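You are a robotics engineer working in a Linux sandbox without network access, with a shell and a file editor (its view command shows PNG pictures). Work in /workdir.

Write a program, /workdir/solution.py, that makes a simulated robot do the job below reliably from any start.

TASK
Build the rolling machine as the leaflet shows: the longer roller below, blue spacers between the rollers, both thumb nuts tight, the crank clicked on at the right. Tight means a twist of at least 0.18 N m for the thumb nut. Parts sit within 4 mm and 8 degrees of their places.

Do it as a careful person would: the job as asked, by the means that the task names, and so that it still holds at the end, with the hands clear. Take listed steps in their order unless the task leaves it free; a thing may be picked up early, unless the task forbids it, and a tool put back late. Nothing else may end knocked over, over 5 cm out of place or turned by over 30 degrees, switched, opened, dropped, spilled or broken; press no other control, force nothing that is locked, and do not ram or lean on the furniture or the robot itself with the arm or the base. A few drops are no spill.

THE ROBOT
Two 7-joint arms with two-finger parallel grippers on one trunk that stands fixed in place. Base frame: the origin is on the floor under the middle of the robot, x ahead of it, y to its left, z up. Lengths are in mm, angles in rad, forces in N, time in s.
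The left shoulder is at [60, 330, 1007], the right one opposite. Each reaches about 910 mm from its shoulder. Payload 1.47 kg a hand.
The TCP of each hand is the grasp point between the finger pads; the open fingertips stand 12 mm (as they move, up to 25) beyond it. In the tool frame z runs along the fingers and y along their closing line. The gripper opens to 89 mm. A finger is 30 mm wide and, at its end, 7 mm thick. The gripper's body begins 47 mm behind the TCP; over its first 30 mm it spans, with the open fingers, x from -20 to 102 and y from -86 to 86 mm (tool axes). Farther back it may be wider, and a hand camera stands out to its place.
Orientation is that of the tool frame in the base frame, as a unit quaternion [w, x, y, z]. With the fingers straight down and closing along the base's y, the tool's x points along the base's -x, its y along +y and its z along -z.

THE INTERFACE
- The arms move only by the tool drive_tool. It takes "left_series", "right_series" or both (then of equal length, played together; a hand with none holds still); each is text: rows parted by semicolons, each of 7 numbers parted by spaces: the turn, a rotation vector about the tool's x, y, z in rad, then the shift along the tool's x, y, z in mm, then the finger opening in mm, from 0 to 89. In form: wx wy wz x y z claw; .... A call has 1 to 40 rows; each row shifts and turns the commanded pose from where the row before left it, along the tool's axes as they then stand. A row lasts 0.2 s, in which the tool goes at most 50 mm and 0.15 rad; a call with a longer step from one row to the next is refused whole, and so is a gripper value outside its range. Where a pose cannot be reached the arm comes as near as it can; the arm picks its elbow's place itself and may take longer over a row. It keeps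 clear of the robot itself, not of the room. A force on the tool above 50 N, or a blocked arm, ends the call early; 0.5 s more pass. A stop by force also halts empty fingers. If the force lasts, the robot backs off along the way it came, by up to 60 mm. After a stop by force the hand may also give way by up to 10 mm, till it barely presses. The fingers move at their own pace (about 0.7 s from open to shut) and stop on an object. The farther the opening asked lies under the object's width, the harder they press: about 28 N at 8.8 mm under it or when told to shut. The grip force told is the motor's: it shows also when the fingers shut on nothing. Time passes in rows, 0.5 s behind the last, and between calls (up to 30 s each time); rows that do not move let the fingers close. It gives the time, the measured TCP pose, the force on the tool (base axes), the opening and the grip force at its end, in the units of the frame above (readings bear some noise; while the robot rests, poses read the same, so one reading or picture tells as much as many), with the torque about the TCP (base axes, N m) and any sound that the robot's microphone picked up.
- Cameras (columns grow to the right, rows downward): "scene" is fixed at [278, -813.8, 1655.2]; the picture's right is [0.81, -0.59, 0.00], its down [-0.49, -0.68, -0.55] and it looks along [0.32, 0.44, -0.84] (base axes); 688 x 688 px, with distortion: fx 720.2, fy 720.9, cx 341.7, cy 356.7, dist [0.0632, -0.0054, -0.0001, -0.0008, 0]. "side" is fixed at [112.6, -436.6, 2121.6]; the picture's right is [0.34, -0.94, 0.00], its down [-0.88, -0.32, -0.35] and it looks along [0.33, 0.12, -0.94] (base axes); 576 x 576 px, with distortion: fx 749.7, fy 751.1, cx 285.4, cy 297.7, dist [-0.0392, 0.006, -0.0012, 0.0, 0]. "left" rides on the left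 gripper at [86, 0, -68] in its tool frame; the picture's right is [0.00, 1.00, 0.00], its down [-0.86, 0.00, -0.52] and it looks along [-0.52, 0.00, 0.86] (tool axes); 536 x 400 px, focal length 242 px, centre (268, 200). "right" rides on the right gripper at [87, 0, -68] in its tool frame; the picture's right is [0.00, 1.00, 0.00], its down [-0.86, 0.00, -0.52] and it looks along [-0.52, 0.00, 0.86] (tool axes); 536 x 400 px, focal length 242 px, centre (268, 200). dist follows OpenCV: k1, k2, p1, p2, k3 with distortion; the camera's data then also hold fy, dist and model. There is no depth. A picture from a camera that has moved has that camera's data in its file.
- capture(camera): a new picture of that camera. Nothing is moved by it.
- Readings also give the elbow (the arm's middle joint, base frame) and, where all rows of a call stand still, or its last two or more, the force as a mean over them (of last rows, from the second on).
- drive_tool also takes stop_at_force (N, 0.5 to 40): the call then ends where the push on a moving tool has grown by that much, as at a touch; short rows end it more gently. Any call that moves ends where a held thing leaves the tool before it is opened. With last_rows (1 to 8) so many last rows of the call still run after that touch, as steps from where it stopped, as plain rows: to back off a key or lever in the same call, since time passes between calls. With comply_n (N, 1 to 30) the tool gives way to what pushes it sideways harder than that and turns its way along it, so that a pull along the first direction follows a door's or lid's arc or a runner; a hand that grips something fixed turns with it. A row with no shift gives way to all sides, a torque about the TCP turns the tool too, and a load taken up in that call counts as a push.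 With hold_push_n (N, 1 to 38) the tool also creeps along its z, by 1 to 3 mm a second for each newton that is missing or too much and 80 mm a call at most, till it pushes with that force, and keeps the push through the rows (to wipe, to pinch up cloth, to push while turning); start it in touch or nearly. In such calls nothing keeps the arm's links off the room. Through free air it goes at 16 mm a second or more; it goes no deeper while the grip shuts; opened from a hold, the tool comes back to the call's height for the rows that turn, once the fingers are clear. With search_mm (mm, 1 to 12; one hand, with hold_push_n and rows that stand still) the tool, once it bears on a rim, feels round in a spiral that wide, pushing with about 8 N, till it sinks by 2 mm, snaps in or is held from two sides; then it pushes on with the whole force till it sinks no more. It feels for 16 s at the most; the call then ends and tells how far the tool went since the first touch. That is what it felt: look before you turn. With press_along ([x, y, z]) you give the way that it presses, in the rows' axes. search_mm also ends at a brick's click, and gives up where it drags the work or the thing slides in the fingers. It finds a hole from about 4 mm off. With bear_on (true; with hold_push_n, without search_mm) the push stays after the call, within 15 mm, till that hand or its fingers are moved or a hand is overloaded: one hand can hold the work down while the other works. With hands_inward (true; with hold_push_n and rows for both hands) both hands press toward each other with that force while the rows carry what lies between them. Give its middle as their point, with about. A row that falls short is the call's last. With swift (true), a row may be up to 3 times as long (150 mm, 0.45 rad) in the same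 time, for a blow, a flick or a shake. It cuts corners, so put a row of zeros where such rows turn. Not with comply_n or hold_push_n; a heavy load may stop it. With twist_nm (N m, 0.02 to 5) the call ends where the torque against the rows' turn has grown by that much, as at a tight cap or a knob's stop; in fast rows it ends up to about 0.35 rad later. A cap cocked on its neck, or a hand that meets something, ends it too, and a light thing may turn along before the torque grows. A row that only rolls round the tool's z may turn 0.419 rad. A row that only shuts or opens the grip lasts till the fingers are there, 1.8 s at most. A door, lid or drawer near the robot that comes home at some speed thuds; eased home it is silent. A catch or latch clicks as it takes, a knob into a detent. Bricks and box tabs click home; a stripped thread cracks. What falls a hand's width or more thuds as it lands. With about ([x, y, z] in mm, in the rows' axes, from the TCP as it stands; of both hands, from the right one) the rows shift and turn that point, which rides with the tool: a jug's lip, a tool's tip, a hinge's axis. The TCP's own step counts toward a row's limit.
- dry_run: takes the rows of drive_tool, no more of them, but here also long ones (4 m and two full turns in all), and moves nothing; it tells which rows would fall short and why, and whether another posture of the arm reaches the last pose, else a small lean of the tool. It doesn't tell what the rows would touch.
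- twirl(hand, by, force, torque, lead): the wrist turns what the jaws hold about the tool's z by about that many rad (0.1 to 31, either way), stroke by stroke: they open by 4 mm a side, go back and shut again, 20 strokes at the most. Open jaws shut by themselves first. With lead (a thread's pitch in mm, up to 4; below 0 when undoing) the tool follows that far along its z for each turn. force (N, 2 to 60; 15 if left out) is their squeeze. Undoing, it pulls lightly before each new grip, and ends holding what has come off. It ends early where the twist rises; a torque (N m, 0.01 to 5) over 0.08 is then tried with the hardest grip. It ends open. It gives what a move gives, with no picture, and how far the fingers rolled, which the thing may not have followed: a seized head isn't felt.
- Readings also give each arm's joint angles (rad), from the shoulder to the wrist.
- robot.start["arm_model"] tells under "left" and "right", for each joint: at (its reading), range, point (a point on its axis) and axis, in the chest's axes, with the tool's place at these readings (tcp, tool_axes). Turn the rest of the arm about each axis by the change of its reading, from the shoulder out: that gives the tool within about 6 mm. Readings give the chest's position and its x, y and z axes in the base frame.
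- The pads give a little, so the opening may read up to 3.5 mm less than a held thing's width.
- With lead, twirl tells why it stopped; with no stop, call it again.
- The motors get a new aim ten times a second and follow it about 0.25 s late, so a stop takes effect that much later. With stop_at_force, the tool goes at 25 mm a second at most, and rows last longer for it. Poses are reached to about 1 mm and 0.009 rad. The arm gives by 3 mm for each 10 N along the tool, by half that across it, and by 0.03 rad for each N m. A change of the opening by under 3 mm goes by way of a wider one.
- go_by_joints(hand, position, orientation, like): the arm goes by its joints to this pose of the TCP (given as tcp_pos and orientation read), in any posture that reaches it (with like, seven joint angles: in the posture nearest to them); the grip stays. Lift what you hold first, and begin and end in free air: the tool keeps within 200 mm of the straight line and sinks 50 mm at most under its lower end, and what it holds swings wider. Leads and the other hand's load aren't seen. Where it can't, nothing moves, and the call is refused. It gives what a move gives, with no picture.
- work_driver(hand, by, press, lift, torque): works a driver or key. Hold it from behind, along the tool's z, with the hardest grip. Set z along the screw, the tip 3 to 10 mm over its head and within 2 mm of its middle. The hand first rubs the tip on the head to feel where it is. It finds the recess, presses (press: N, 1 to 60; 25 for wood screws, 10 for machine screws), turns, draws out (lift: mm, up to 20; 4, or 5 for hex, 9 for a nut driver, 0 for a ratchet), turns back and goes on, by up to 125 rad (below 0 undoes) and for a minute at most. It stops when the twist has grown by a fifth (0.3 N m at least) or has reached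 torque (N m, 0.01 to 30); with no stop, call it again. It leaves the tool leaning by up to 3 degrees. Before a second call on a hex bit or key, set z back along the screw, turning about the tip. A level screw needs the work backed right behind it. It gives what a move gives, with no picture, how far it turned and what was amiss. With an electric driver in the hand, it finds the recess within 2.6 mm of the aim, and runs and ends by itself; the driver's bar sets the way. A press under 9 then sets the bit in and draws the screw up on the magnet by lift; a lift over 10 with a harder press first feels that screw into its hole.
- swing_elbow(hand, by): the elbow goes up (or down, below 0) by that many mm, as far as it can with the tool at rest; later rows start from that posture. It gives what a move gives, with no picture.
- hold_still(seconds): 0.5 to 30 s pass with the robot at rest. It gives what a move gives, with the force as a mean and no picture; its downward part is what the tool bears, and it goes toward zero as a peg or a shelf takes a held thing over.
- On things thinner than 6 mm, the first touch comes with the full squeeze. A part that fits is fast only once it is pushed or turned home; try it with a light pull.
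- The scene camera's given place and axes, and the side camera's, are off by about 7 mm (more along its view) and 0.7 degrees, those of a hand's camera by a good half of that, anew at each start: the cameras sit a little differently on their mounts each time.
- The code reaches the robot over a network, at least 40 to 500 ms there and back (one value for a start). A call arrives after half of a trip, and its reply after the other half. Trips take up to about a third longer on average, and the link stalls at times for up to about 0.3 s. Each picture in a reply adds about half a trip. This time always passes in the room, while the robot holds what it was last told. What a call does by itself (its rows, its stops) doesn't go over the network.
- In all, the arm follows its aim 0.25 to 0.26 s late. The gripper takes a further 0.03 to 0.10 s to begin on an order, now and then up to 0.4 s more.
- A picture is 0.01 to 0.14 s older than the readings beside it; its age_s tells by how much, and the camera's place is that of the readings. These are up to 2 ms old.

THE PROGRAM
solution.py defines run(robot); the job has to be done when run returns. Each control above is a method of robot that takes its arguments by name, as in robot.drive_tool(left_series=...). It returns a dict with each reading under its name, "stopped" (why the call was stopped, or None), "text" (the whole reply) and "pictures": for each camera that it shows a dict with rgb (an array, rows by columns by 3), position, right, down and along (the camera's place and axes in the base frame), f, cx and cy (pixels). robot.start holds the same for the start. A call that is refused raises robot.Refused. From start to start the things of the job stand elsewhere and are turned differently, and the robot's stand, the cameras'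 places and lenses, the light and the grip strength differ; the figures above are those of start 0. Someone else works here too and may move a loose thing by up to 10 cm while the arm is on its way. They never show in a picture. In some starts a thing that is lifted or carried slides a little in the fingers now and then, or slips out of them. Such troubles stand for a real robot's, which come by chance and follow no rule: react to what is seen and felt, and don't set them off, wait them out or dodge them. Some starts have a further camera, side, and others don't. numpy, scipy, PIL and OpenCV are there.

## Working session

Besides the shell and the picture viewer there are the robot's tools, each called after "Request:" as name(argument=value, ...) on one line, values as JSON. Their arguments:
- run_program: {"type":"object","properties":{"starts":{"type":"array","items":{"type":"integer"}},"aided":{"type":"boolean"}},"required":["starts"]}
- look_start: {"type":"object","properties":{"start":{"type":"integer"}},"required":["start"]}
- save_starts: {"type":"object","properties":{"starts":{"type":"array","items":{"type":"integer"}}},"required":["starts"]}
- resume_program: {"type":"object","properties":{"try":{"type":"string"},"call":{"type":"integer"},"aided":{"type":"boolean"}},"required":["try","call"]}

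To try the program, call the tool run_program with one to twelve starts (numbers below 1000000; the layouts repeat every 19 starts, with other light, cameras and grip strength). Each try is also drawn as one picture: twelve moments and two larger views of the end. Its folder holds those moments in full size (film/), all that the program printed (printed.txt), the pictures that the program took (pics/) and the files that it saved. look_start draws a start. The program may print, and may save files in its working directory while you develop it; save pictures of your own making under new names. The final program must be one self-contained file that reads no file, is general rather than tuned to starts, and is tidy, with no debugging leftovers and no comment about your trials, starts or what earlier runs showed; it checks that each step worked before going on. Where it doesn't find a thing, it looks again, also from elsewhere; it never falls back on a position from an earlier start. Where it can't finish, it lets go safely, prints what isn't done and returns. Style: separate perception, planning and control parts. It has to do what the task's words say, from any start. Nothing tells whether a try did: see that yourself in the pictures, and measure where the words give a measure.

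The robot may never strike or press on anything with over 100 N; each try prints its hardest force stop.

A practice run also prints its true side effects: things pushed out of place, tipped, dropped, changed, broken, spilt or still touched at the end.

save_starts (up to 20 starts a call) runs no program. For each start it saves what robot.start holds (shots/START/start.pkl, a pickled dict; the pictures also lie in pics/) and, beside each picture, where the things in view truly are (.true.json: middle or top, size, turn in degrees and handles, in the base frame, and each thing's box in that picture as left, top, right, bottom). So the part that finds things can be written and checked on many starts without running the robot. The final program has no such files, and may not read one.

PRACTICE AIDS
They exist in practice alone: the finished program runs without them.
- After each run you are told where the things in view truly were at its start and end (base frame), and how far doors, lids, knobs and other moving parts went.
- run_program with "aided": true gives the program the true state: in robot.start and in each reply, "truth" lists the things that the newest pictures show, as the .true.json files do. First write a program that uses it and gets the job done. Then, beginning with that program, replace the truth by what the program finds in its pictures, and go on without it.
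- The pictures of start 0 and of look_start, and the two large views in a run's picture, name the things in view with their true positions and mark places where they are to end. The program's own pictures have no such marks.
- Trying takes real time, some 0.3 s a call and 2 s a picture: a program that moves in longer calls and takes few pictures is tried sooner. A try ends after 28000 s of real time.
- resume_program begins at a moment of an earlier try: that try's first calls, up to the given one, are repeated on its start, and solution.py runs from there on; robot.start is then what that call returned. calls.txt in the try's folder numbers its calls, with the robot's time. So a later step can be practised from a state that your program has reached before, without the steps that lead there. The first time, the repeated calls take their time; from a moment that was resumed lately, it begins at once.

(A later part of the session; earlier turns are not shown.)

```bash
cd /workdir && ls runs runs/010_start2 | head -80 && cat runs/010_start2/log.txt | cut -c1-260 | head -220
```

```text
runs:
002_start0
003_start0
004_start0
005_start1
005_start10
005_start11
005_start13
005_start15
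005_start16
005_start17
005_start2
005_start4
005_start7
006_start0
007_start0
008_start0
008_start2
009_start0
009_start1
009_start10
009_start11
009_start2
009_start3
009_start4
009_start5
009_start6
009_start7
009_start8
009_start9
010_start2

runs/010_start2:
calls.txt
film
film.png
log.txt
pics
printed.txt
shot000.pkl
shot001.pkl
shot002.pkl
shot003.pkl
shot004.pkl
shot005.pkl
shot006.pkl
shot007.pkl
shot008.pkl
shot009.pkl
shot010.pkl
shot011.pkl
shot012.pkl
shot013.pkl
shot014.pkl
shot015.pkl
shot016.pkl
shot017.pkl
shot018.pkl
shot019.pkl
shot020.pkl
shot021.pkl
shot022.pkl
shot023.pkl
shot024.pkl
shot025.pkl
shot026.pkl
shot027.pkl
shot028.pkl
shot029.pkl
shot030.pkl
shot031.pkl
shot032.pkl
shot033.pkl
shot034.pkl
shot035.pkl
shot036.pkl
show000.jpg
show001.jpg
show002.jpg
show003.jpg
MARK 249
STEP (feed plate 0)
      #250 drive_tool 9  t 544.80 (580.70 -49.90 865.00) F (0.50 -0.30 -0.30) M (-0.01 -0.01 0.01) w 20.10 0.00 q [ 0.3  0.4  0.2  1.9 -0.2  0.7  0.4]  
      #251 SHOT 0
  seen feed plate 0.82 <[ 1.5  0.4 -1. ] [0.  0.  0.1]>
    SHOW 0
      #252 drive_tool 5 {'stop_at_force': 8.0} t 547.60 (582.50 -51.70 820.10) F (-0.30 -0.10 0.00) M (-0.03 0.00 0.02) w 20.10 0.10 q [ 0.3  0.5  0.2  1.9 -0.2  0.6  0.4]  
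      #253 SHOT 1
  seen feed plate 0.78 <[-0.2  0.2 -0.3] [ 0.   0.  -0.2]>
    SHOW 1
      #254 drive_tool 1 {'stop_at_force': 8.0} t 549.00 (581.70 -51.50 815.80) F (0.10 -0.30 -0.30) M (-0.02 0.01 -0.02) w 20.10 0.00 q [ 0.3  0.5  0.2  1.9 -0.3  0.6  0.5]  
      #255 drive_tool 1 {'stop_at_force': 8.0} t 549.80 (581.80 -51.40 816.10) F (-0.50 0.40 0.40) M (0.01 -0.01 -0.02) w 20.10 0.10 q [ 0.3  0.5  0.2  1.9 -0.3  0.6  0.5]  
      #256 drive_tool 3 {'stop_at_force': 5} t 551.30 (581.90 -51.30 793.50) F (0.00 -0.40 -0.90) M (-0.04 -0.01 -0.03) w 20.10 0.10 q [ 0.3  0.5  0.2  1.9 -0.3  0.6  0.5]  
      #257 drive_tool 1 {'stop_at_force': 8.0} t 552.10 (581.10 -50.40 792.60) F (0.20 0.00 -0.90) M (0.02 -0.03 -0.02) w 20.10 0.10 q [ 0.3  0.5  0.2  1.9 -0.3  0.6  0.5]  
      #258 drive_tool 1 {'stop_at_force': 8.0} t 553.00 (582.00 -51.50 791.50) F (-0.40 -0.90 -0.20) M (-0.01 -0.01 0.01) w 20.10 0.00 q [ 0.3  0.5  0.2  1.9 -0.3  0.6  0.5]  
      #259 drive_tool 1  t 554.00 (581.30 -50.70 791.30) F (-0.30 0.60 -0.80) M (0.00 0.01 0.01) w 6.00 19.60 q [ 0.3  0.5  0.2  1.9 -0.3  0.6  0.5]  
  gripped 6.00 <[ 0.3  0.3 -0.5] [ 0.1 -0.   0.1]>
      #260 drive_tool 3 {'stop_at_force': 12} t 555.80 (581.70 -50.80 817.80) F (1.00 -0.10 -1.30) M (-0.08 -0.02 -0.02) w 6.00 19.40 q [ 0.3  0.5  0.2  1.9 -0.3  0.6  0.5]  
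      #261 drive_tool 2 {'stop_at_force': 8.0} t 557.20 (581.00 -50.50 834.40) F (0.30 0.10 -0.70) M (-0.03 0.00 0.01) w 6.00 19.20 q [ 0.3  0.5  0.2  1.9 -0.2  0.6  0.4]  
      #262 drive_tool 12  t 560.20 (443.90 -317.00 938.10) F (0.20 -0.50 -0.70) M (-0.08 0.02 0.00) w 6.00 19.70 q [ 0.  -0.4  0.   2.6  0.   0.8  0. ]  
      #263 drive_tool 2 {'stop_at_force': 8.0} t 561.30 (447.50 -314.70 927.10) F (-0.20 0.50 -1.10) M (-0.07 0.03 0.01) w 6.00 19.30 q [ 0.  -0.4  0.   2.6 -0.   0.7  0. ]  
      #264 SHOT 2
  in hand 255 0.78 <[-0.2 -0.3  1.1] [-0.1  0.4  0.3]> 0.80 <[-0.4 -0.2  1.3] [0.  0.4 0.4]>
  frame 0.91 123 <[0.3 0.2 0.1] [0. 0. 0.]>
    SHOW 2
      #265 drive_tool 6 {'stop_at_force': 8.0} t 564.70 (447.10 -314.80 871.50) F (0.80 0.20 -0.70) M (-0.06 0.02 0.01) w 6.00 19.30 q [ 0.  -0.2  0.   2.6 -0.   0.6  0. ]  
      #266 drive_tool 2 {'stop_at_force': 8.0} t 565.80 (458.70 -315.10 871.20) F (0.60 -0.50 -0.70) M (-0.03 0.02 0.00) w 6.00 19.90 q [ 0.  -0.2  0.   2.6 -0.   0.6  0. ]  
      #267 drive_tool 1 {'stop_at_force': 8.0} t 566.60 (458.60 -315.40 872.00) F (-0.60 -1.50 -1.60) M (-0.05 0.00 0.00) w 6.00 19.40 q [ 0.  -0.2  0.   2.6 -0.   0.6  0. ]  
  above <[0.  0.1 0.3] [-0.1  0.1  0. ]>
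      #268 drive_tool 13 {'stop_at_force': 10} t 569.30 (458.00 -315.40 859.80) F (-2.30 0.50 0.00) M (-0.07 0.08 -0.02) w 6.00 19.30 q [ 0.  -0.2  0.   2.6 -0.   0.5  0. ] stopped in row 10 (right hand): the force on the tool changed by as much as was asked; 
  pushed 12.41 of 22.00
      #269 drive_tool 3 {'hold_push_n': 10, 'search_mm': 3, 'press_along': [-0.16336898315568382, -0.004640505699208497, 0.9865541247440678]} t 587.20 (457.80 -316.60 849.00) F (0.60 -2.20 6.10) M (-0.10 0.13 0.07) w 6.00 20.10 q [ 0.  -0.1  0.   2.6 -0.   0.5
  searched 23.21 of 22.00
      #270 drive_tool 1  t 588.80 (457.60 -316.60 849.20) F (0.30 0.10 -0.20) M (0.00 0.01 -0.03) w 12.00 0.10 q [ 0.  -0.1  0.   2.6 -0.   0.5  0. ]  
      #271 drive_tool 3 {'stop_at_force': 15} t 590.40 (457.10 -315.10 868.40) F (0.20 0.10 -0.40) M (0.02 0.00 0.01) w 12.00 0.10 q [ 0.  -0.2  0.   2.6 -0.   0.6  0. ]  
      #272 drive_tool 2 {'stop_at_force': 15} t 591.40 (446.50 -315.10 872.40) F (0.30 -0.80 -0.20) M (0.01 0.00 0.03) w 12.00 0.00 q [ 0.  -0.2  0.   2.6 -0.   0.6  0. ]  
      #273 drive_tool 6 {'stop_at_force': 15} t 594.30 (446.50 -315.00 928.80) F (-0.20 -0.50 0.00) M (0.00 -0.02 0.00) w 12.00 0.00 q [ 0.  -0.3  0.   2.6  0.   0.8  0. ]  
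      #274 drive_tool 13  t 597.70 (509.40 -112.40 898.60) F (0.50 -0.10 0.60) M (0.00 -0.03 0.01) w 88.90 0.10 q [ 0.3  0.2  0.1  2.  -0.   0.9 -1.1]  
      #275 SHOT 3
  presence feed plate 1 0.96
    SHOW 3
      #276 drive_tool 25  t 603.80 (513.20 -384.70 901.30) F (0.20 0.40 -1.40) M (0.02 0.01 0.01) w 88.90 0.10 q [ 0.1  0.  -0.2  2.2  0.   0.9  1.4]  
      #277 SHOT 4
  presence feed plate -1 0.98
    SHOW 4
MARK 277
STEP (crank 0)
  moving <[ 3.6  0.  31.1] [178.5   0.  -23.5]> <[ 491.4 -499.   740.2] [  0.   0. -30.]>
      #278 drive_tool 4  t 611.80 (515.60 -393.20 910.50) F (0.80 -0.40 0.10) M (0.01 -0.01 0.00) w 37.80 0.10 q [-0.   0.1 -0.2  2.   0.3  1.1  0.9]  
      #279 drive_tool 7 {'stop_at_force': 8.0} t 615.10 (514.70 -393.80 841.50) F (-0.20 0.40 0.10) M (0.02 0.01 -0.01) w 37.80 0.10 q [-0.   0.2 -0.2  2.1  0.3  1.   0.8]  
      #280 SHOT 5
  seen crank 0.37 <[1.3 0.3 0.2] [ 0.   0.  -0.2]>
    SHOW 5
MISHAP crank 0 it isn't where it was
      #281 drive_tool 1  t 616.50 (514.70 -394.00 841.60) F (-0.30 0.00 0.10) M (-0.01 -0.02 0.01) w 27.60 0.10 q [-0.   0.2 -0.2  2.1  0.3  1.   0.8]  
      #282 drive_tool 1 {'stop_at_force': 15} t 617.30 (514.70 -394.00 841.50) F (-0.20 0.10 0.40) M (-0.02 -0.03 0.00) w 27.60 0.10 q [-0.   0.2 -0.2  2.1  0.3  1.   0.8]  
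      #283 drive_tool 6  t 619.40 (450.30 -538.70 951.90) F (0.40 0.10 0.20) M (0.03 -0.01 -0.03) w 88.30 0.10 q [-0.1 -0.2 -0.2  2.3 -0.6  0.9  1.6]  
      #284 SHOT 6
      #285 drive_tool 12  t 622.60 (480.80 -478.90 938.90) F (-0.20 0.70 0.20) M (0.01 0.02 -0.01) w 88.30 0.10 q [ 0.5 -0.5 -0.9  2.6 -0.4  0.3 -0.1]  
      #286 SHOT 7
      #287 drive_tool 5  t 624.50 (340.30 -477.30 964.70) F (-0.50 -0.90 -0.30) M (0.01 -0.01 -0.01) w 88.30 0.00 q [ 0.2 -0.8 -0.6  2.6 -0.4  1.1 -0.1]  
      #288 SHOT 8
      #289 drive_tool 7  t 626.80 (342.80 -249.00 964.40) F (-0.10 -0.40 -0.90) M (0.03 0.01 0.01) w 88.30 0.10 q [ 0.5 -0.7 -0.2  2.7 -0.1  1.1  0.4]  
      #290 SHOT 9
      #291 drive_tool 7  t 629.90 (359.70 -36.60 954.50) F (1.00 -0.10 0.10) M (0.01 0.02 -0.01) w 88.30 0.00 q [ 0.6 -0.2  0.1  2.3 -0.   1.   0.8]  
      #292 SHOT 10
      #293 drive_tool 4  t 631.50 (470.50 -34.70 934.70) F (-0.30 0.10 0.80) M (-0.02 0.01 -0.02) w 88.30 0.10 q [ 0.5 -0.   0.2  2.3 -0.5  0.6  1.1]  
      #294 SHOT 11
      #295 drive_tool 7  t 634.60 (531.20 -246.20 966.50) F (-0.50 -0.60 0.00) M (0.01 -0.03 0.00) w 88.30 0.00 q [ 0.4 -0.2 -0.2  2.4 -0.2  0.6  0.3]  
      #296 SHOT 12
survey ((crank <[ 515.8 -388.9  740.2] [  0.    0.  -73.3]> 0.57))
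  moving <[ 3.6  0.  31.1] [178.5   0.  -23.5]> <[ 491.4 -499.   740.2] [  0.   0. -30.]>
      #297 drive_tool 11  t 646.70 (517.20 -394.10 910.40) F (0.50 0.90 0.00) M (-0.01 0.00 -0.01) w 38.20 0.00 q [ 0.1  0.1 -0.3  2.   0.3  1.1  0.9]  
      #298 drive_tool 7 {'stop_at_force': 8.0} t 650.90 (517.60 -392.50 841.20) F (0.10 -1.30 0.90) M (-0.01 0.00 -0.01) w 38.20 0.00 q [ 0.1  0.3 -0.4  2.1  0.4  1.   0.8]  
      #299 SHOT 13
  seen crank 0.36 <[ 1.8 -0.5  0.1] [0.  0.  0.7]>
    SHOW 6
MISHAP crank 0 it isn't where it was
      #300 drive_tool 1  t 652.20 (517.60 -392.50 841.10) F (0.60 -0.20 -0.40) M (0.01 0.00 0.00) w 28.50 0.20 q [ 0.1  0.3 -0.4  2.1  0.4  1.   0.8]  
      #301 drive_tool 1 {'stop_at_force': 15} t 653.00 (517.60 -392.50 841.10) F (0.50 0.40 -0.40) M (-0.02 -0.02 0.02) w 28.50 0.00 q [ 0.1  0.3 -0.4  2.1  0.4  1.   0.8]  
      #302 drive_tool 6  t 654.90 (441.20 -558.40 942.50) F (-0.30 0.10 -0.40) M (0.02 -0.01 -0.01) w 88.80 0.10 q [ 0.1 -0.2 -0.5  2.3 -0.6  0.9  1.6]  
      #303 SHOT 14
      #304 drive_tool 12  t 658.20 (472.50 -500.20 926.40) F (0.00 0.50 -0.40) M (0.02 -0.04 0.00) w 88.80 0.10 q [ 0.6 -0.5 -1.1  2.6 -0.6  0.4 -0.1]  
      #305 SHOT 15
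      #306 drive_tool 5  t 660.00 (331.40 -498.00 956.40) F (-0.70 1.10 0.40) M (0.02 -0.02 0.04) w 88.80 0.00 q [ 0.3 -0.8 -0.7  2.6 -0.5  1.2 -0.1]  
      #307 SHOT 16
      #308 drive_tool 7  t 662.30 (332.60 -268.40 956.20) F (-0.40 0.80 -0.20) M (0.00 0.01 0.02) w 88.80 0.10 q [ 0.5 -0.8 -0.3  2.7 -0.2  1.1  0.4]  
      #309 SHOT 17
      #310 drive_tool 7  t 664.70 (352.00 -54.20 942.80) F (0.20 -0.50 -0.60) M (0.02 0.02 0.01) w 88.80 0.00 q [ 0.7 -0.2  0.   2.4 -0.1  0.9  0.8]  
      #311 SHOT 18
      #312 drive_tool 4  t 666.50 (462.70 -53.50 919.70) F (0.00 0.10 -0.40) M (0.00 -0.02 -0.01) w 88.60 0.10 q [ 0.6 -0.1  0.1  2.4 -0.5  0.5  1.1]  
      #313 SHOT 19
      #314 drive_tool 7  t 668.90 (527.90 -271.20 958.90) F (0.60 0.30 -0.20) M (-0.02 -0.01 -0.02) w 88.60 0.10 q [ 0.5 -0.2 -0.4  2.4 -0.2  0.6  0.3]  
      #315 SHOT 20
survey ((crank <[ 514.7 -389.4  740.1] [  0.    0.  -71.7]> 0.63))
  moving <[ 3.6  0.  31.1] [178.5   0.  -23.5]> <[ 491.4 -499.   740.2] [  0.   0. -30.]>
      #316 drive_tool 11  t 680.50 (514.60 -392.40 909.40) F (0.90 -0.20 0.10) M (0.02 -0.01 -0.01) w 38.40 0.00 q [ 0.3  0.1 -0.5  2.   0.3  1.1  0.8]  
      #317 drive_tool 7 {'stop_at_force': 8.0} t 683.90 (515.20 -392.20 842.00) F (0.00 -0.90 0.10) M (0.00 0.03 -0.04) w 38.40 0.10 q [ 0.2  0.3 -0.5  2.1  0.4  1.   0.7]  
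      #318 SHOT 21
  seen crank 0.38 <[1.6 0.1 0.2] [ 0.   0.  -0.3]>
    SHOW 7
MISHAP crank 0 it isn't where it was
      #319 drive_tool 1  t 685.30 (515.10 -392.30 842.10) F (0.30 1.00 -0.40) M (-0.03 0.02 0.02) w 28.30 0.10 q [ 0.2  0.3 -0.5  2.1  0.4  1.   0.7]  
      #320 drive_tool 1 {'stop_at_force': 15} t 686.10 (515.10 -392.30 842.10) F (-0.60 0.40 -0.90) M (0.01 0.01 0.00) w 28.30 0.00 q [ 0.2  0.3 -0.5  2.1  0.4  1.   0.7]  
      #321 drive_tool 6 {'stop_at_force': 8.0} t 689.00 (515.00 -392.10 898.10) F (0.60 -0.90 -0.30) M (0.02 0.01 0.02) w 88.70 0.00 q [ 0.2  0.2 -0.5  2.1  0.3  1.1  0.8]  
      #322 drive_tool 6  t 690.80 (435.10 -499.50 931.90) F (0.10 -0.60 -0.30) M (0.00 0.02 -0.01) w 88.70 0.10 q [ 0.2 -0.2 -0.4  2.4 -0.7  0.9  1.8]  
      #323 SHOT 22
      #324 drive_tool 13  t 694.30 (462.20 -437.90 916.80) F (0.00 -0.50 -0.50) M (-0.01 -0.03 0.01) w 88.70 0.10 q [ 0.6 -0.6 -1.   2.7 -0.8  0.4  0.2]  
      #325 SHOT 23
      #326 drive_tool 5  t 696.20 (325.80 -439.20 946.50) F (0.60 -0.70 0.50) M (0.01 0.00 -0.01) w 88.70 0.00 q [ 0.4 -0.9 -0.7  2.7 -0.6  1.2  0.1]  
      #327 SHOT 24
      #328 drive_tool 7  t 699.20 (323.20 -207.90 946.50) F (-0.70 0.20 -0.80) M (0.00 -0.01 -0.01) w 88.70 0.00 q [ 0.7 -0.7 -0.2  2.7 -0.2  1.1  0.6]  
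      #329 SHOT 25
      #330 drive_tool 7  t 701.50 (344.30 4.80 932.40) F (0.10 -0.10 0.30) M (-0.03 -0.01 0.01) w 88.70 0.10 q [ 0.9 -0.1 -0.   2.3 -0.1  0.9  0.9]  
      #331 SHOT 26
      #332 drive_tool 4  t 703.10 (454.70 5.60 912.00) F (0.20 0.20 -0.40) M (-0.02 0.02 0.00) w 88.70 0.00 q [ 0.8  0.1 -0.1  2.2 -0.6  0.6  1.2]  
      #333 SHOT 27
      #334 drive_tool 7  t 706.20 (516.60 -208.40 946.10) F (0.00 1.10 0.30) M (-0.01 0.01 0.02) w 88.70 0.10 q [ 0.7 -0.2 -0.4  2.4 -0.3  0.6  0.5]  
      #335 SHOT 28
survey ((crank <[ 515.  -390.2  740.2] [  0.    0.  -70.9]> 0.62))
  moving <[ 3.6  0.  31.1] [178.5   0.  -23.5]> <[ 491.4 -499.   740.2] [  0.   0. -30.]>
      #336 drive_tool 11  t 721.50 (514.70 -391.60 911.60) F (0.20 0.00 -0.40) M (0.01 0.01 0.01) w 38.40 0.00 q [ 0.4  0.2 -0.6  2.   0.3  1.2  0.8]  
      #337 drive_tool 8 {'stop_at_force': 8.0} t 724.90 (517.10 -393.20 841.80) F (-0.10 -0.70 0.20) M (-0.02 -0.01 0.00) w 38.40 0.10 q [ 0.3  0.3 -0.6  2.1  0.5  1.   0.7]  
      #338 SHOT 29
  seen crank 0.44 <[1.3 0.3 0.2] [ 0.   0.  -1.6]>
    SHOW 8
      #339 drive_tool 5 {'stop_at_force': 8.0} t 727.50 (517.60 -394.30 802.30) F (0.40 0.50 -0.70) M (0.03 -0.01 0.02) w 38.40 0.00 q [ 0.3  0.4 -0.6  2.1  0.6  0.9  0.6]  
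      #340 SHOT 30
  seen crank 0.48 <[ 1.2 -0.1  0.8] [ 0.   0.  -0.3]>
    SHOW 9
      #341 drive_tool 1 {'stop_at_force': 8.0} t 728.70 (516.90 -395.60 796.30) F (-0.10 -0.50 -0.60) M (0.03 0.00 -0.02) w 38.40 0.10 q [ 0.3  0.4 -0.6  2.1  0.6  0.9  0.6]  
      #342 drive_tool 3 {'stop_at_force': 5} t 730.30 (517.00 -396.90 772.40) F (1.00 0.20 -0.60) M (-0.03 0.00 0.01) w 38.40 0.00 q [ 0.3  0.4 -0.6  2.1  0.6  0.9  0.6]  
      #343 drive_tool 1 {'stop_at_force': 8.0} t 731.10 (516.70 -395.10 772.40) F (-0.10 -0.10 0.60) M (0.00 0.02 -0.01) w 38.40 0.10 q [ 0.3  0.4 -0.6  2.1  0.6  0.9  0.6]  
      #344 drive_tool 1 {'stop_at_force': 8.0} t 731.90 (517.00 -395.80 772.60) F (0.00 -0.30 0.70) M (-0.02 -0.02 -0.03) w 38.40 0.10 q [ 0.3  0.5 -0.6  2.1  0.6  0.9  0.6]  
      #345 drive_tool 1  t 733.00 (516.90 -395.80 772.70) F (0.50 -0.50 -0.10) M (0.01 -0.02 -0.02) w 21.60 19.80 q [ 0.3  0.5 -0.6  2.1  0.6  0.9  0.6]  
  gripped 21.60 <[ 0.3 -0.1  0.3] [ 0.2 -0.  -0. ]>
      #346 drive_tool 3 {'stop_at_force': 12} t 734.60 (516.80 -395.60 797.00) F (-0.10 0.50 0.50) M (0.00 -0.03 0.02) w 21.60 19.90 q [ 0.3  0.4 -0.6  2.1  0.6  0.9  0.6]  
      #347 drive_tool 7 {'stop_at_force': 8.0} t 737.80 (516.80 -395.70 862.50) F (1.10 0.00 -0.50) M (0.03 0.00 0.01) w 21.60 19.50 q [ 0.4  0.3 -0.6  2.1  0.4  1.   0.8]  
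      #348 drive_tool 6  t 739.60 (495.30 -500.60 833.60) F (-0.10 0.60 -0.20) M (-0.05 0.02 0.02) w 21.60 20.10 q [ 0.1  0.4 -0.6  1.9  0.3  1.1 -0.1]  
      #349 drive_tool 4 {'stop_at_force': 8.0} t 741.90 (494.10 -499.90 796.10) F (-0.20 -1.00 -0.20) M (0.01 0.00 0.03) w 21.60 19.70 q [ 0.1  0.5 -0.6  2.   0.3  1.  -0.1]  
      #350 SHOT 31
  in hand 78 0.41 <[-1.3 -0.5 -1. ] [-0.3  3.  -0.1]> 0.54 <[  1.7  -0.2 -10.1] [ 0.2  1.9 -0.1]>
      #351 drive_tool 2 {'stop_at_force': 8.0} t 743.60 (491.60 -498.60 777.80) F (0.30 -0.20 -0.20) M (-0.02 0.05 -0.01) w 21.60 19.60 q [ 0.1  0.5 -0.6  1.9  0.4  1.1 -0.1]  
      #352 drive_tool 1 {'stop_at_force': 8.0} t 744.40 (490.70 -499.40 777.60) F (-0.20 0.40 -0.90) M (0.02 0.02 0.02) w 21.60 19.90 q [ 0.1  0.5 -0.6  2.   0.4  1.1 -0.1]  
      #353 drive_tool 12 {'stop_at_force': 4} t 746.10 (492.00 -499.80 773.30) F (1.20 0.70 0.20) M (-0.05 0.03 0.02) w 21.60 20.10 q [ 0.1  0.6 -0.6  1.9  0.4  1.  -0.1] stopped in row 5 (right hand): the force on the tool changed by as much as was asked; the
      #354 drive_tool 1  t 747.10 (490.40 -499.60 773.30) F (0.20 0.00 0.90) M (-0.03 -0.01 0.00) w 27.40 0.00 q [ 0.1  0.6 -0.6  1.9  0.4  1.1 -0.1]  
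      #355 drive_tool 4 {'stop_at_force': 15} t 749.30 (492.20 -500.20 811.00) F (0.10 -0.20 0.10) M (0.01 0.02 -0.02) w 27.40 0.10 q [ 0.1  0.5 -0.6  2.   0.3  1.1 -0.1]  
      #356 drive_tool 2 {'stop_at_force': 8.0} t 750.80 (492.20 -500.40 830.90) F (-0.50 -0.30 0.40) M (-0.02 0.00 0.00) w 39.60 0.00 q [ 0.2  0.4 -0.6  2.   0.3  1.1 -0.1]  
      #357 drive_tool 9  t 753.30 (484.10 -494.70 840.70) F (-0.10 0.30 1.20) M (0.05 0.04 0.02) w 39.60 0.00 q [ 1.   0.7 -1.5  2.8 -0.7 -0.8  1.2]  
      #358 SHOT 32
  seen crank 0.59 <[-5.6 -1.  -0.2] [0.  0.  0.9]>
    SHOW 10
      #359 drive_tool 5 {'stop_at_force': 8.0} t 755.80 (478.30 -492.40 799.70) F (-0.10 0.10 0.10) M (0.05 -0.04 -0.02) w 39.60 0.10 q [ 0.8  0.9 -1.3  2.8 -0.6 -0.9  1.1]  
      #360 SHOT 33
  seen crank 0.51 <[ 0.   0.1 -0.5] [0.  0.  0.1]>
    SHOW 11
      #361 drive_tool 1 {'stop_at_force': 8.0} t 757.10 (478.20 -492.90 794.20) F (0.50 -0.20 0.50) M (0.03 -0.02 0.00) w 39.60 0.00 q [ 0.8  0.9 -1.2  2.8 -0.5 -0.9  1.1]  
      #362 drive_tool 1 {'stop_at_force': 8.0} t 757.90 (480.10 -492.90 794.90) F (0.20 -0.80 -0.50) M (-0.02 -0.01 0.01) w 39.60 0.10 q [ 0.8  0.9 -1.2  2.7 -0.5 -0.9  1.1]  
      #363 drive_tool 3 {'stop_at_force': 5} t 759.40 (478.70 -493.80 772.00) F (0.20 0.60 0.60) M (0.01 0.03 0.02) w 39.60 0.00 q [ 0.8  1.  -1.2  2.7 -0.5 -1.   1.1]  
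      #364 drive_tool 1 {'stop_at_force': 8.0} t 760.20 (479.20 -493.40 770.10) F (-1.10 -0.20 -0.10) M (0.01 0.01 0.03) w 39.60 0.10 q [ 0.8  1.  -1.2  2.7 -0.5 -1.   1.1]  
      #365 drive_tool 1 {'stop_at_force': 8.0} t 761.10 (478.90 -492.80 770.90) F (0.00 -0.20 -1.10) M (-0.02 -0.04 -0.03) w 39.60 0.20 q [ 0.8  1.  -1.1  2.7 -0.5 -1.   1.1]  
      #366 drive_tool 1  t 762.30 (478.80 -492.60 770.70) F (0.50 0.50 -0.30) M (0.00 0.01 -0.03) w 21.60 20.20 q [ 0.8  1.  -1.1  2.7 -0.5 -1.   1.1]  
  gripped 21.60 <[-0.1  0.3  0.3] [ 0.1 -0.2  0.1]>
      #367 drive_tool 3 {'stop_at_force': 12} t 763.90 (478.90 -493.70 795.40) F (-0.50 0.50 -0.10) M (0.01 0.00 -0.02) w 21.60 19.90 q [ 0.8  0.9 -1.2  2.8 -0.5 -0.9  1.1]  
      #368 drive_tool 4 {'stop_at_force': 8.0} t 766.10 (479.40 -493.30 835.20) F (0.50 0.80 -0.10) M (-0.03 0.00 0.01) w 21.60 19.90 q [ 0.9  0.8 -1.4  2.8 -0.7 -0.8  1.1]  
      #369 drive_tool 15  t 769.70 (511.10 -403.00 895.00) F (-0.40 0.30 0.60) M (0.01 0.03 0.01) w 21.60 20.00 q [ 1.8 -0.5 -2.2  2.   0.3  1.2  1. ]  
      #370 drive_tool 8 {'stop_at_force': 8.0} t 773.40 (510.70 -404.40 818.00) F (0.50 -0.10 -0.50) M (-0.06 0.00 -0.02) w 21.60 20.00 q [ 1.9 -0.6 -2.3  2.   0.3  1.   1. ]  
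      #371 SHOT 34
  in hand 109 0.63 <[-0.5 -0.3  0.2] [-0.7  0.6  0.9]> 0.55 <[ 2.4 -0.6 -3.5] [0.1 6.  1. ]>
  frame 0.97 119 <[-0.6  0.5 -0.1] [0. 0. 0.]>
    SHOW 12
      #372 drive_tool 1 {'stop_at_force': 8.0} t 775.00 (512.10 -395.80 817.80) F (0.50 -0.50 -1.00) M (0.03 -0.01 -0.03) w 21.60 19.30 q [ 1.9 -0.6 -2.3  2.1  0.3  1.   1. ]  
      #373 drive_tool 1 {'stop_at_force': 8.0} t 775.90 (511.20 -396.40 818.00) F (-0.30 0.70 -0.50) M (-0.01 -0.01 0.00) w 21.60 19.70 q [ 1.9 -0.6 -2.3  2.1  0.3  1.   1. ]  
      #374 drive_tool 1 {'stop_at_force': 8.0} t 776.70 (510.40 -397.10 817.50) F (-1.00 -0.50 -0.30) M (0.00 0.02 0.04) w 21.60 20.00 q [ 1.9 -0.6 -2.3  2.1  0.3  1.   1. ]  
      #375 drive_tool 1 {'stop_at_force': 8.0} t 777.50 (509.90 -396.30 818.70) F (-0.50 0.20 0.10) M (-0.05 -0.01 0.01) w 21.60 19.80 q [ 1.9 -0.6 -2.3  2.1  0.3  1.   1. ]  
  above <[-0.3  0.7 -0.4] [-0.1 -0.5  0.2]>
      #376 drive_tool 19 {'stop_at_force': 8} t 782.00 (509.90 -378.90 818.90) F (0.80 -1.90 -2.20) M (-0.06 -0.01 -0.04) w 21.60 19.70 q [ 1.9 -0.6 -2.2  2.1  0.3  1.   1. ]  
  pushed 17.38 of 18.00
      #377 drive_tool 15 {'stop_at_force': 32} t 785.60 (510.40 -376.10 818.70) F (-4.00 -17.70 0.70) M (-0.11 0.09 0.15) w 21.60 19.40 q [ 1.9 -0.6 -2.2  2.1  0.3  1.   1. ]  {'heard': 'snap'}
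  pushed 19.75 of 18.00
      #378 SHOT 35
    SHOW 13
      #379 drive_tool 2 {'stop_at_force': 30} t 786.80 (510.40 -376.10 818.70) F (-2.40 -12.80 -1.10) M (-0.16 0.01 0.03) w 21.60 19.50 q [ 1.9 -0.6 -2.2  2.1  0.3  1.   1. ]  
      #380 drive_tool 1  t 788.70 (510.20 -376.10 818.70) F (-0.20 0.60 -0.70) M (-0.02 0.01 0.00) w 27.60 0.00 q [ 1.9 -0.6 -2.2  2.1  0.3  1.   1. ]  
      #381 drive_tool 1  t 789.70 (510.10 -376.20 818.70) F (0.00 0.40 0.00) M (-0.02 0.04 0.00) w 21.80 20.60 q [ 1.9 -0.6 -2.2  2.1  0.3  1.   1. ]  
      #382 drive_tool 11 {'stop_at_force': 4} t 790.70 (510.30 -376.20 818.70) F (-0.30 -0.70 -1.20) M (0.04 -0.01 0.03) w 21.80 20.10 q [ 1.9 -0.6 -2.2  2.1  0.3  1.   1. ] stopped in row 2 (right hand): the force on the tool changed by as much as was asked; 
  pulled 0.10
      #383 drive_tool 1  t 791.80 (510.30 -376.20 818.70) F (0.30 -0.10 -0.50) M (-0.01 0.00 0.02) w 27.60 0.00 q [ 1.9 -0.6 -2.2  2.1  0.3  1.   1. ]  
      #384 drive_tool 3 {'stop_at_force': 15} t 793.20 (510.00 -396.60 817.30) F (0.40 1.20 0.20) M (0.01 0.01 -0.04) w 27.60 0.10 q [ 1.9 -0.7 -2.2  2.1  0.3  1.   1. ]  
      #385 drive_tool 1 {'stop_at_force': 15} t 794.10 (510.50 -404.90 818.60) F (-0.30 -0.30 -0.40) M (-0.02 -0.01 -0.01) w 27.60 0.00 q [ 1.9 -0.7 -2.2  2.   0.3  1.   1. ]  
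      #386 drive_tool 3 {'stop_at_force': 8.0} t 795.70 (511.50 -404.20 842.20) F (0.10 0.20 0.10) M (-0.01 -0.01 0.03) w 88.40 0.10 q [ 1.8 -0.6 -2.2  2.   0.3  1.1  1. ]  
      #387 drive_tool 7  t 797.80 (509.90 -385.50 899.90) F (0.30 0.60 -0.40) M (0.02 -0.02 0.02) w 88.40 0.20 q [ 2.  -0.1 -2.1  2.2 -0.1  0.9  1.5]  
      #388 SHOT 36
  presence crank -1 0.85
    SHOW 14
      #389 drive_tool 1  t 799.50 (510.30 -385.00 900.20) F (0.30 -0.40 0.10) M (-0.02 0.01 -0.03) w 28.40 0.00 q [ 2.  -0.1 -2.1  2.2 -0.1  0.9  1.5]  
      #390 drive_tool 12  t 802.60 (391.00 -447.10 1000.60) F (0.20 -0.30 -0.40) M (0.02 0.00 -0.02) w 28.40 0.00 q [ 2.3  0.5 -2.7  2.4  0.2  1.2 -0.5]  
```

```bash
cd /workdir && wc -l src/* && cat src/10_geometry.py
```

```text
  189 src/10_geometry.py
  522 src/20_perception.py
  236 src/30_planning.py
  138 src/40_control.py
  309 src/50_job.py
 1394 total
"""Builds the rolling machine of the leaflet with the right arm.

The file has five parts: geometry (poses and the shapes of the kit), perception
(fitting those shapes to pictures), planning (grips that are in reach and clear),
control (guarded moves) and the job (the leaflet's steps, each with its check).
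Lengths are in mm; angles are in degrees unless a name or comment says rad.
"""
import functools
import itertools
from dataclasses import dataclass, field

import cv2
import numpy as np
from scipy.spatial import ConvexHull, KDTree
from scipy.spatial.transform import Rotation, Slerp

# =============================================================================
# Geometry
# =============================================================================
X, Y, Z = np.eye(3)


def turn(axis, degrees):
    return Rotation.from_rotvec(np.radians(degrees) * np.asarray(axis, float)).as_matrix()


def pose(position=(0, 0, 0), rotation=None):
    matrix = np.eye(4)
    matrix[:3, 3] = position
    if rotation is not None:
        matrix[:3, :3] = rotation
    return matrix


def inverse(matrix):
    return pose(-matrix[:3, :3].T @ matrix[:3, 3], matrix[:3, :3].T)


def apply(matrix, points):
    return np.asarray(points, float) @ matrix[:3, :3].T + matrix[:3, 3]


def shifted(matrix, shift):
    """The pose, moved along the axes that it is given in."""
    return pose(shift) @ matrix


def nudged(matrix, step):
    """The pose, moved along and turned (rad) about its own axes."""
    return matrix @ pose(step[:3], Rotation.from_rotvec(step[3:6]).as_matrix())


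def rotation_vector(matrix):
    return Rotation.from_matrix(matrix[:3, :3]).as_rotvec()


def difference(a, b):
    """Distance and angle between two poses."""
    return np.linalg.norm(a[:3, 3] - b[:3, 3]), np.degrees(np.linalg.norm(rotation_vector(inverse(a) @ b)))


def heading(vector):
    return np.degrees(np.arctan2(vector[1], vector[0]))


def hand_axes(side, tilt=0.0):
    """Fingers down with the camera towards heading `side`; a positive tilt lifts the camera."""
    return turn(Z, side) @ turn(Y, -tilt) @ np.diag([1.0, -1.0, -1.0])


def box(low, high, bevel=0.0):
    low, high = np.array(low, float), np.array(high, float)
    signs = np.array(list(itertools.product((-1, 1), repeat=3)))
    half = np.abs(high - low) / 2
    insets = bevel * (1 - np.eye(3)) if bevel else [0]
    return np.concatenate([(low + high) / 2 + signs * (half - inset) for inset in insets])


def rod(axis, radius, start, end, bevel=0.6, at=(0, 0, 0)):
    """A cylinder along axis number `axis`."""
    angles = np.linspace(0, 2 * np.pi, 36, endpoint=False)
    rings = ((radius - bevel, start), (radius, start + bevel), (radius, end - bevel), (radius - bevel, end))
    points = [np.c_[r * np.cos(angles), r * np.sin(angles), np.full(len(angles), a)] for r, a in rings]
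    return np.roll(np.concatenate(points), axis + 1, axis=1) + at


def placed(shape, matrix):
    """A shape is a list of convex solids, each given by its corners."""
    return [apply(matrix, solid) for solid in shape]


# The frame's axes: x away from the robot, y along the rollers to the left, z up from the table.
POST_Y, POST_TOP, STUD_X, STUD_TOP = 83.2, 125.3, 19.5, 147.0
PIN_X, PIN_TOP, LEDGE_TOP = -53.0, 91.0, 77.0
LOWER_AXIS, UPPER_AXIS, BRIDGE_SEAT = 70.0, 100.0, 126.5
STUB_ROOT, STUB_END = 98.0, 112.0
LEFT, RIGHT = 1, -1


def frame_shape():
    solids = [box((-60, -100, 0), (54.8, 100, 7), 0.5)]
    for y in (POST_Y, -POST_Y):
        solids.append(box((-25.9, y - 7, 0), (25.9, y + 7, 61), 0.5))
        solids.append(box((-72, y - 5, 65.7), (-24, y + 5, LEDGE_TOP), 0.5))
        solids += [box((s * 8.6, y - 7, 0), (s * 25.9, y + 7, POST_TOP), 0.6) for s in (-1, 1)]
    return solids


def slider_shape(height):
    return [box((-7.9, -6.9, 0), (7.9, 6.9, height), 0.8), box((-11.9, -2.3, 0), (11.9, 2.3, height), 0.8)]


FRAME = frame_shape()
STUDS = [rod(2, 3, POST_TOP, STUD_TOP, at=(s * STUD_X, s * POST_Y, 0)) for s in (LEFT, RIGHT)]
PINS = [rod(2, 3, LEDGE_TOP, PIN_TOP, at=(PIN_X, s * POST_Y, 0)) for s in (LEFT, RIGHT)]
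ROLLER_BODY = rod(1, 14, -75, 75, 1.0)
CRANK_THROW = 45.0
SHAPES = {
    "drive roller": [ROLLER_BODY, rod(1, 8, -STUB_ROOT, 93, 1.0), rod(1, 5, -STUB_END, 0, 1.0)],
    "plain roller": [ROLLER_BODY, rod(1, 8, -93, 93, 1.0)],
    "bridge plate": [box((-28, -95, 0), (28, 95, 8), 0.3)],
    "feed plate": [box((-23, -95, 0), (23, 95, 4), 0.3)] + [box((-23, s * 63.5, 0), (23, s * 69.5, 16), 0.5) for s in (-1, 1)],
    "spacer": slider_shape(14),
    "pressure block": slider_shape(18),
    "thumb nut": [rod(2, 13.4, 3, 14, 0.8), rod(2, 7, 0, 4, 0.5)],
    "crank": [rod(2, 11, 0, 18, 1.0), box((0, -8, 0), (53, 8, 6), 1.0), rod(2, 8, 6, 42, 1.5, at=(CRANK_THROW, 0, 0))],
}

LONG_PARTS = ("drive roller", "plain roller", "bridge plate", "feed plate")
SLIDERS = ("spacer", "pressure block")


def seat(kind, end):
    """The part's place in the frame's axes; `end` tells the post, where there are two of a kind."""
    if kind == "crank":
        return pose((0, -STUB_ROOT, LOWER_AXIS), np.array([-Z, X, -Y]).T)
    return pose({"drive roller": (0, 0, LOWER_AXIS), "plain roller": (0, 0, UPPER_AXIS),
                 "spacer": (0, end * POST_Y, LOWER_AXIS + 8), "pressure block": (0, end * POST_Y, UPPER_AXIS + 8),
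                 "bridge plate": (0, 0, BRIDGE_SEAT), "thumb nut": (end * STUD_X, end * POST_Y, BRIDGE_SEAT + 8),
                 "feed plate": (PIN_X, 0, LEDGE_TOP)}[kind])


def symmetries(kind):
    """Turns about its z that leave the part as it was."""
    turns = {"drive roller": [0], "crank": [0], "thumb nut": range(0, 360, 30)}.get(kind, (0, 180))
    return [pose(rotation=turn(Z, angle)) for angle in turns]


def surface_points(solids, spacing):
    """Points spread over the faces of the solids."""
    points = list(solids)
    for solid in solids:
        for a, b, c in solid[ConvexHull(solid).simplices]:
            steps = int(max(np.linalg.norm(b - a), np.linalg.norm(c - a), np.linalg.norm(c - b)) / spacing) + 1
            u, v = np.array([(i, j) for i in range(steps + 1) for j in range(steps + 1 - i)]).T / steps
            points.append(a + np.outer(u, b - a) + np.outer(v, c - a))
    points = np.concatenate(points)
    return points[np.unique(np.round(points / (0.6 * spacing)), axis=0, return_index=True)[1]]


@functools.cache
def shape_points(kind):
    return surface_points(FRAME + STUDS + PINS if kind == "frame" else SHAPES[kind], 4.0)


PALM = box((-46, -56, -260), (46, 56, -72))
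CAMERA_BODY = box((50, -24, -112), (106, 24, -54))
CAMERA_IN_TOOL = np.array([87.0, 0.0, -68.0])
OPEN = 89.0


def fingertip(opening):
    """How far the fingertips stand beyond the TCP; the fingers swing on 55 mm links."""
    return np.sqrt(55.0 ** 2 - (35.5 - (OPEN - opening) / 2) ** 2) - 30.0


def gripper_shape(opening):
    """The two fingers and their links, in tool axes."""
    tip, y = fingertip(opening), opening / 2
    solids = []
    for s in (-1, 1):
        solids.append(box((-15.5, s * y, tip - 45), (15.5, s * (y + 7), tip)))
        solids.append(box((-11, s * (y + 4), tip - 48), (11, s * (y + 13), tip - 10)))
        solids.append(np.r_[box((-19, s * (y + 3), tip - 54), (19, s * (y + 20), tip - 37)),
                            box((-19, s * (y + 17), tip - 70), (19, s * (y + 35), tip - 54)),
                            box((-19, s * 8, -92), (19, s * 48, -80))])
    return solids
```

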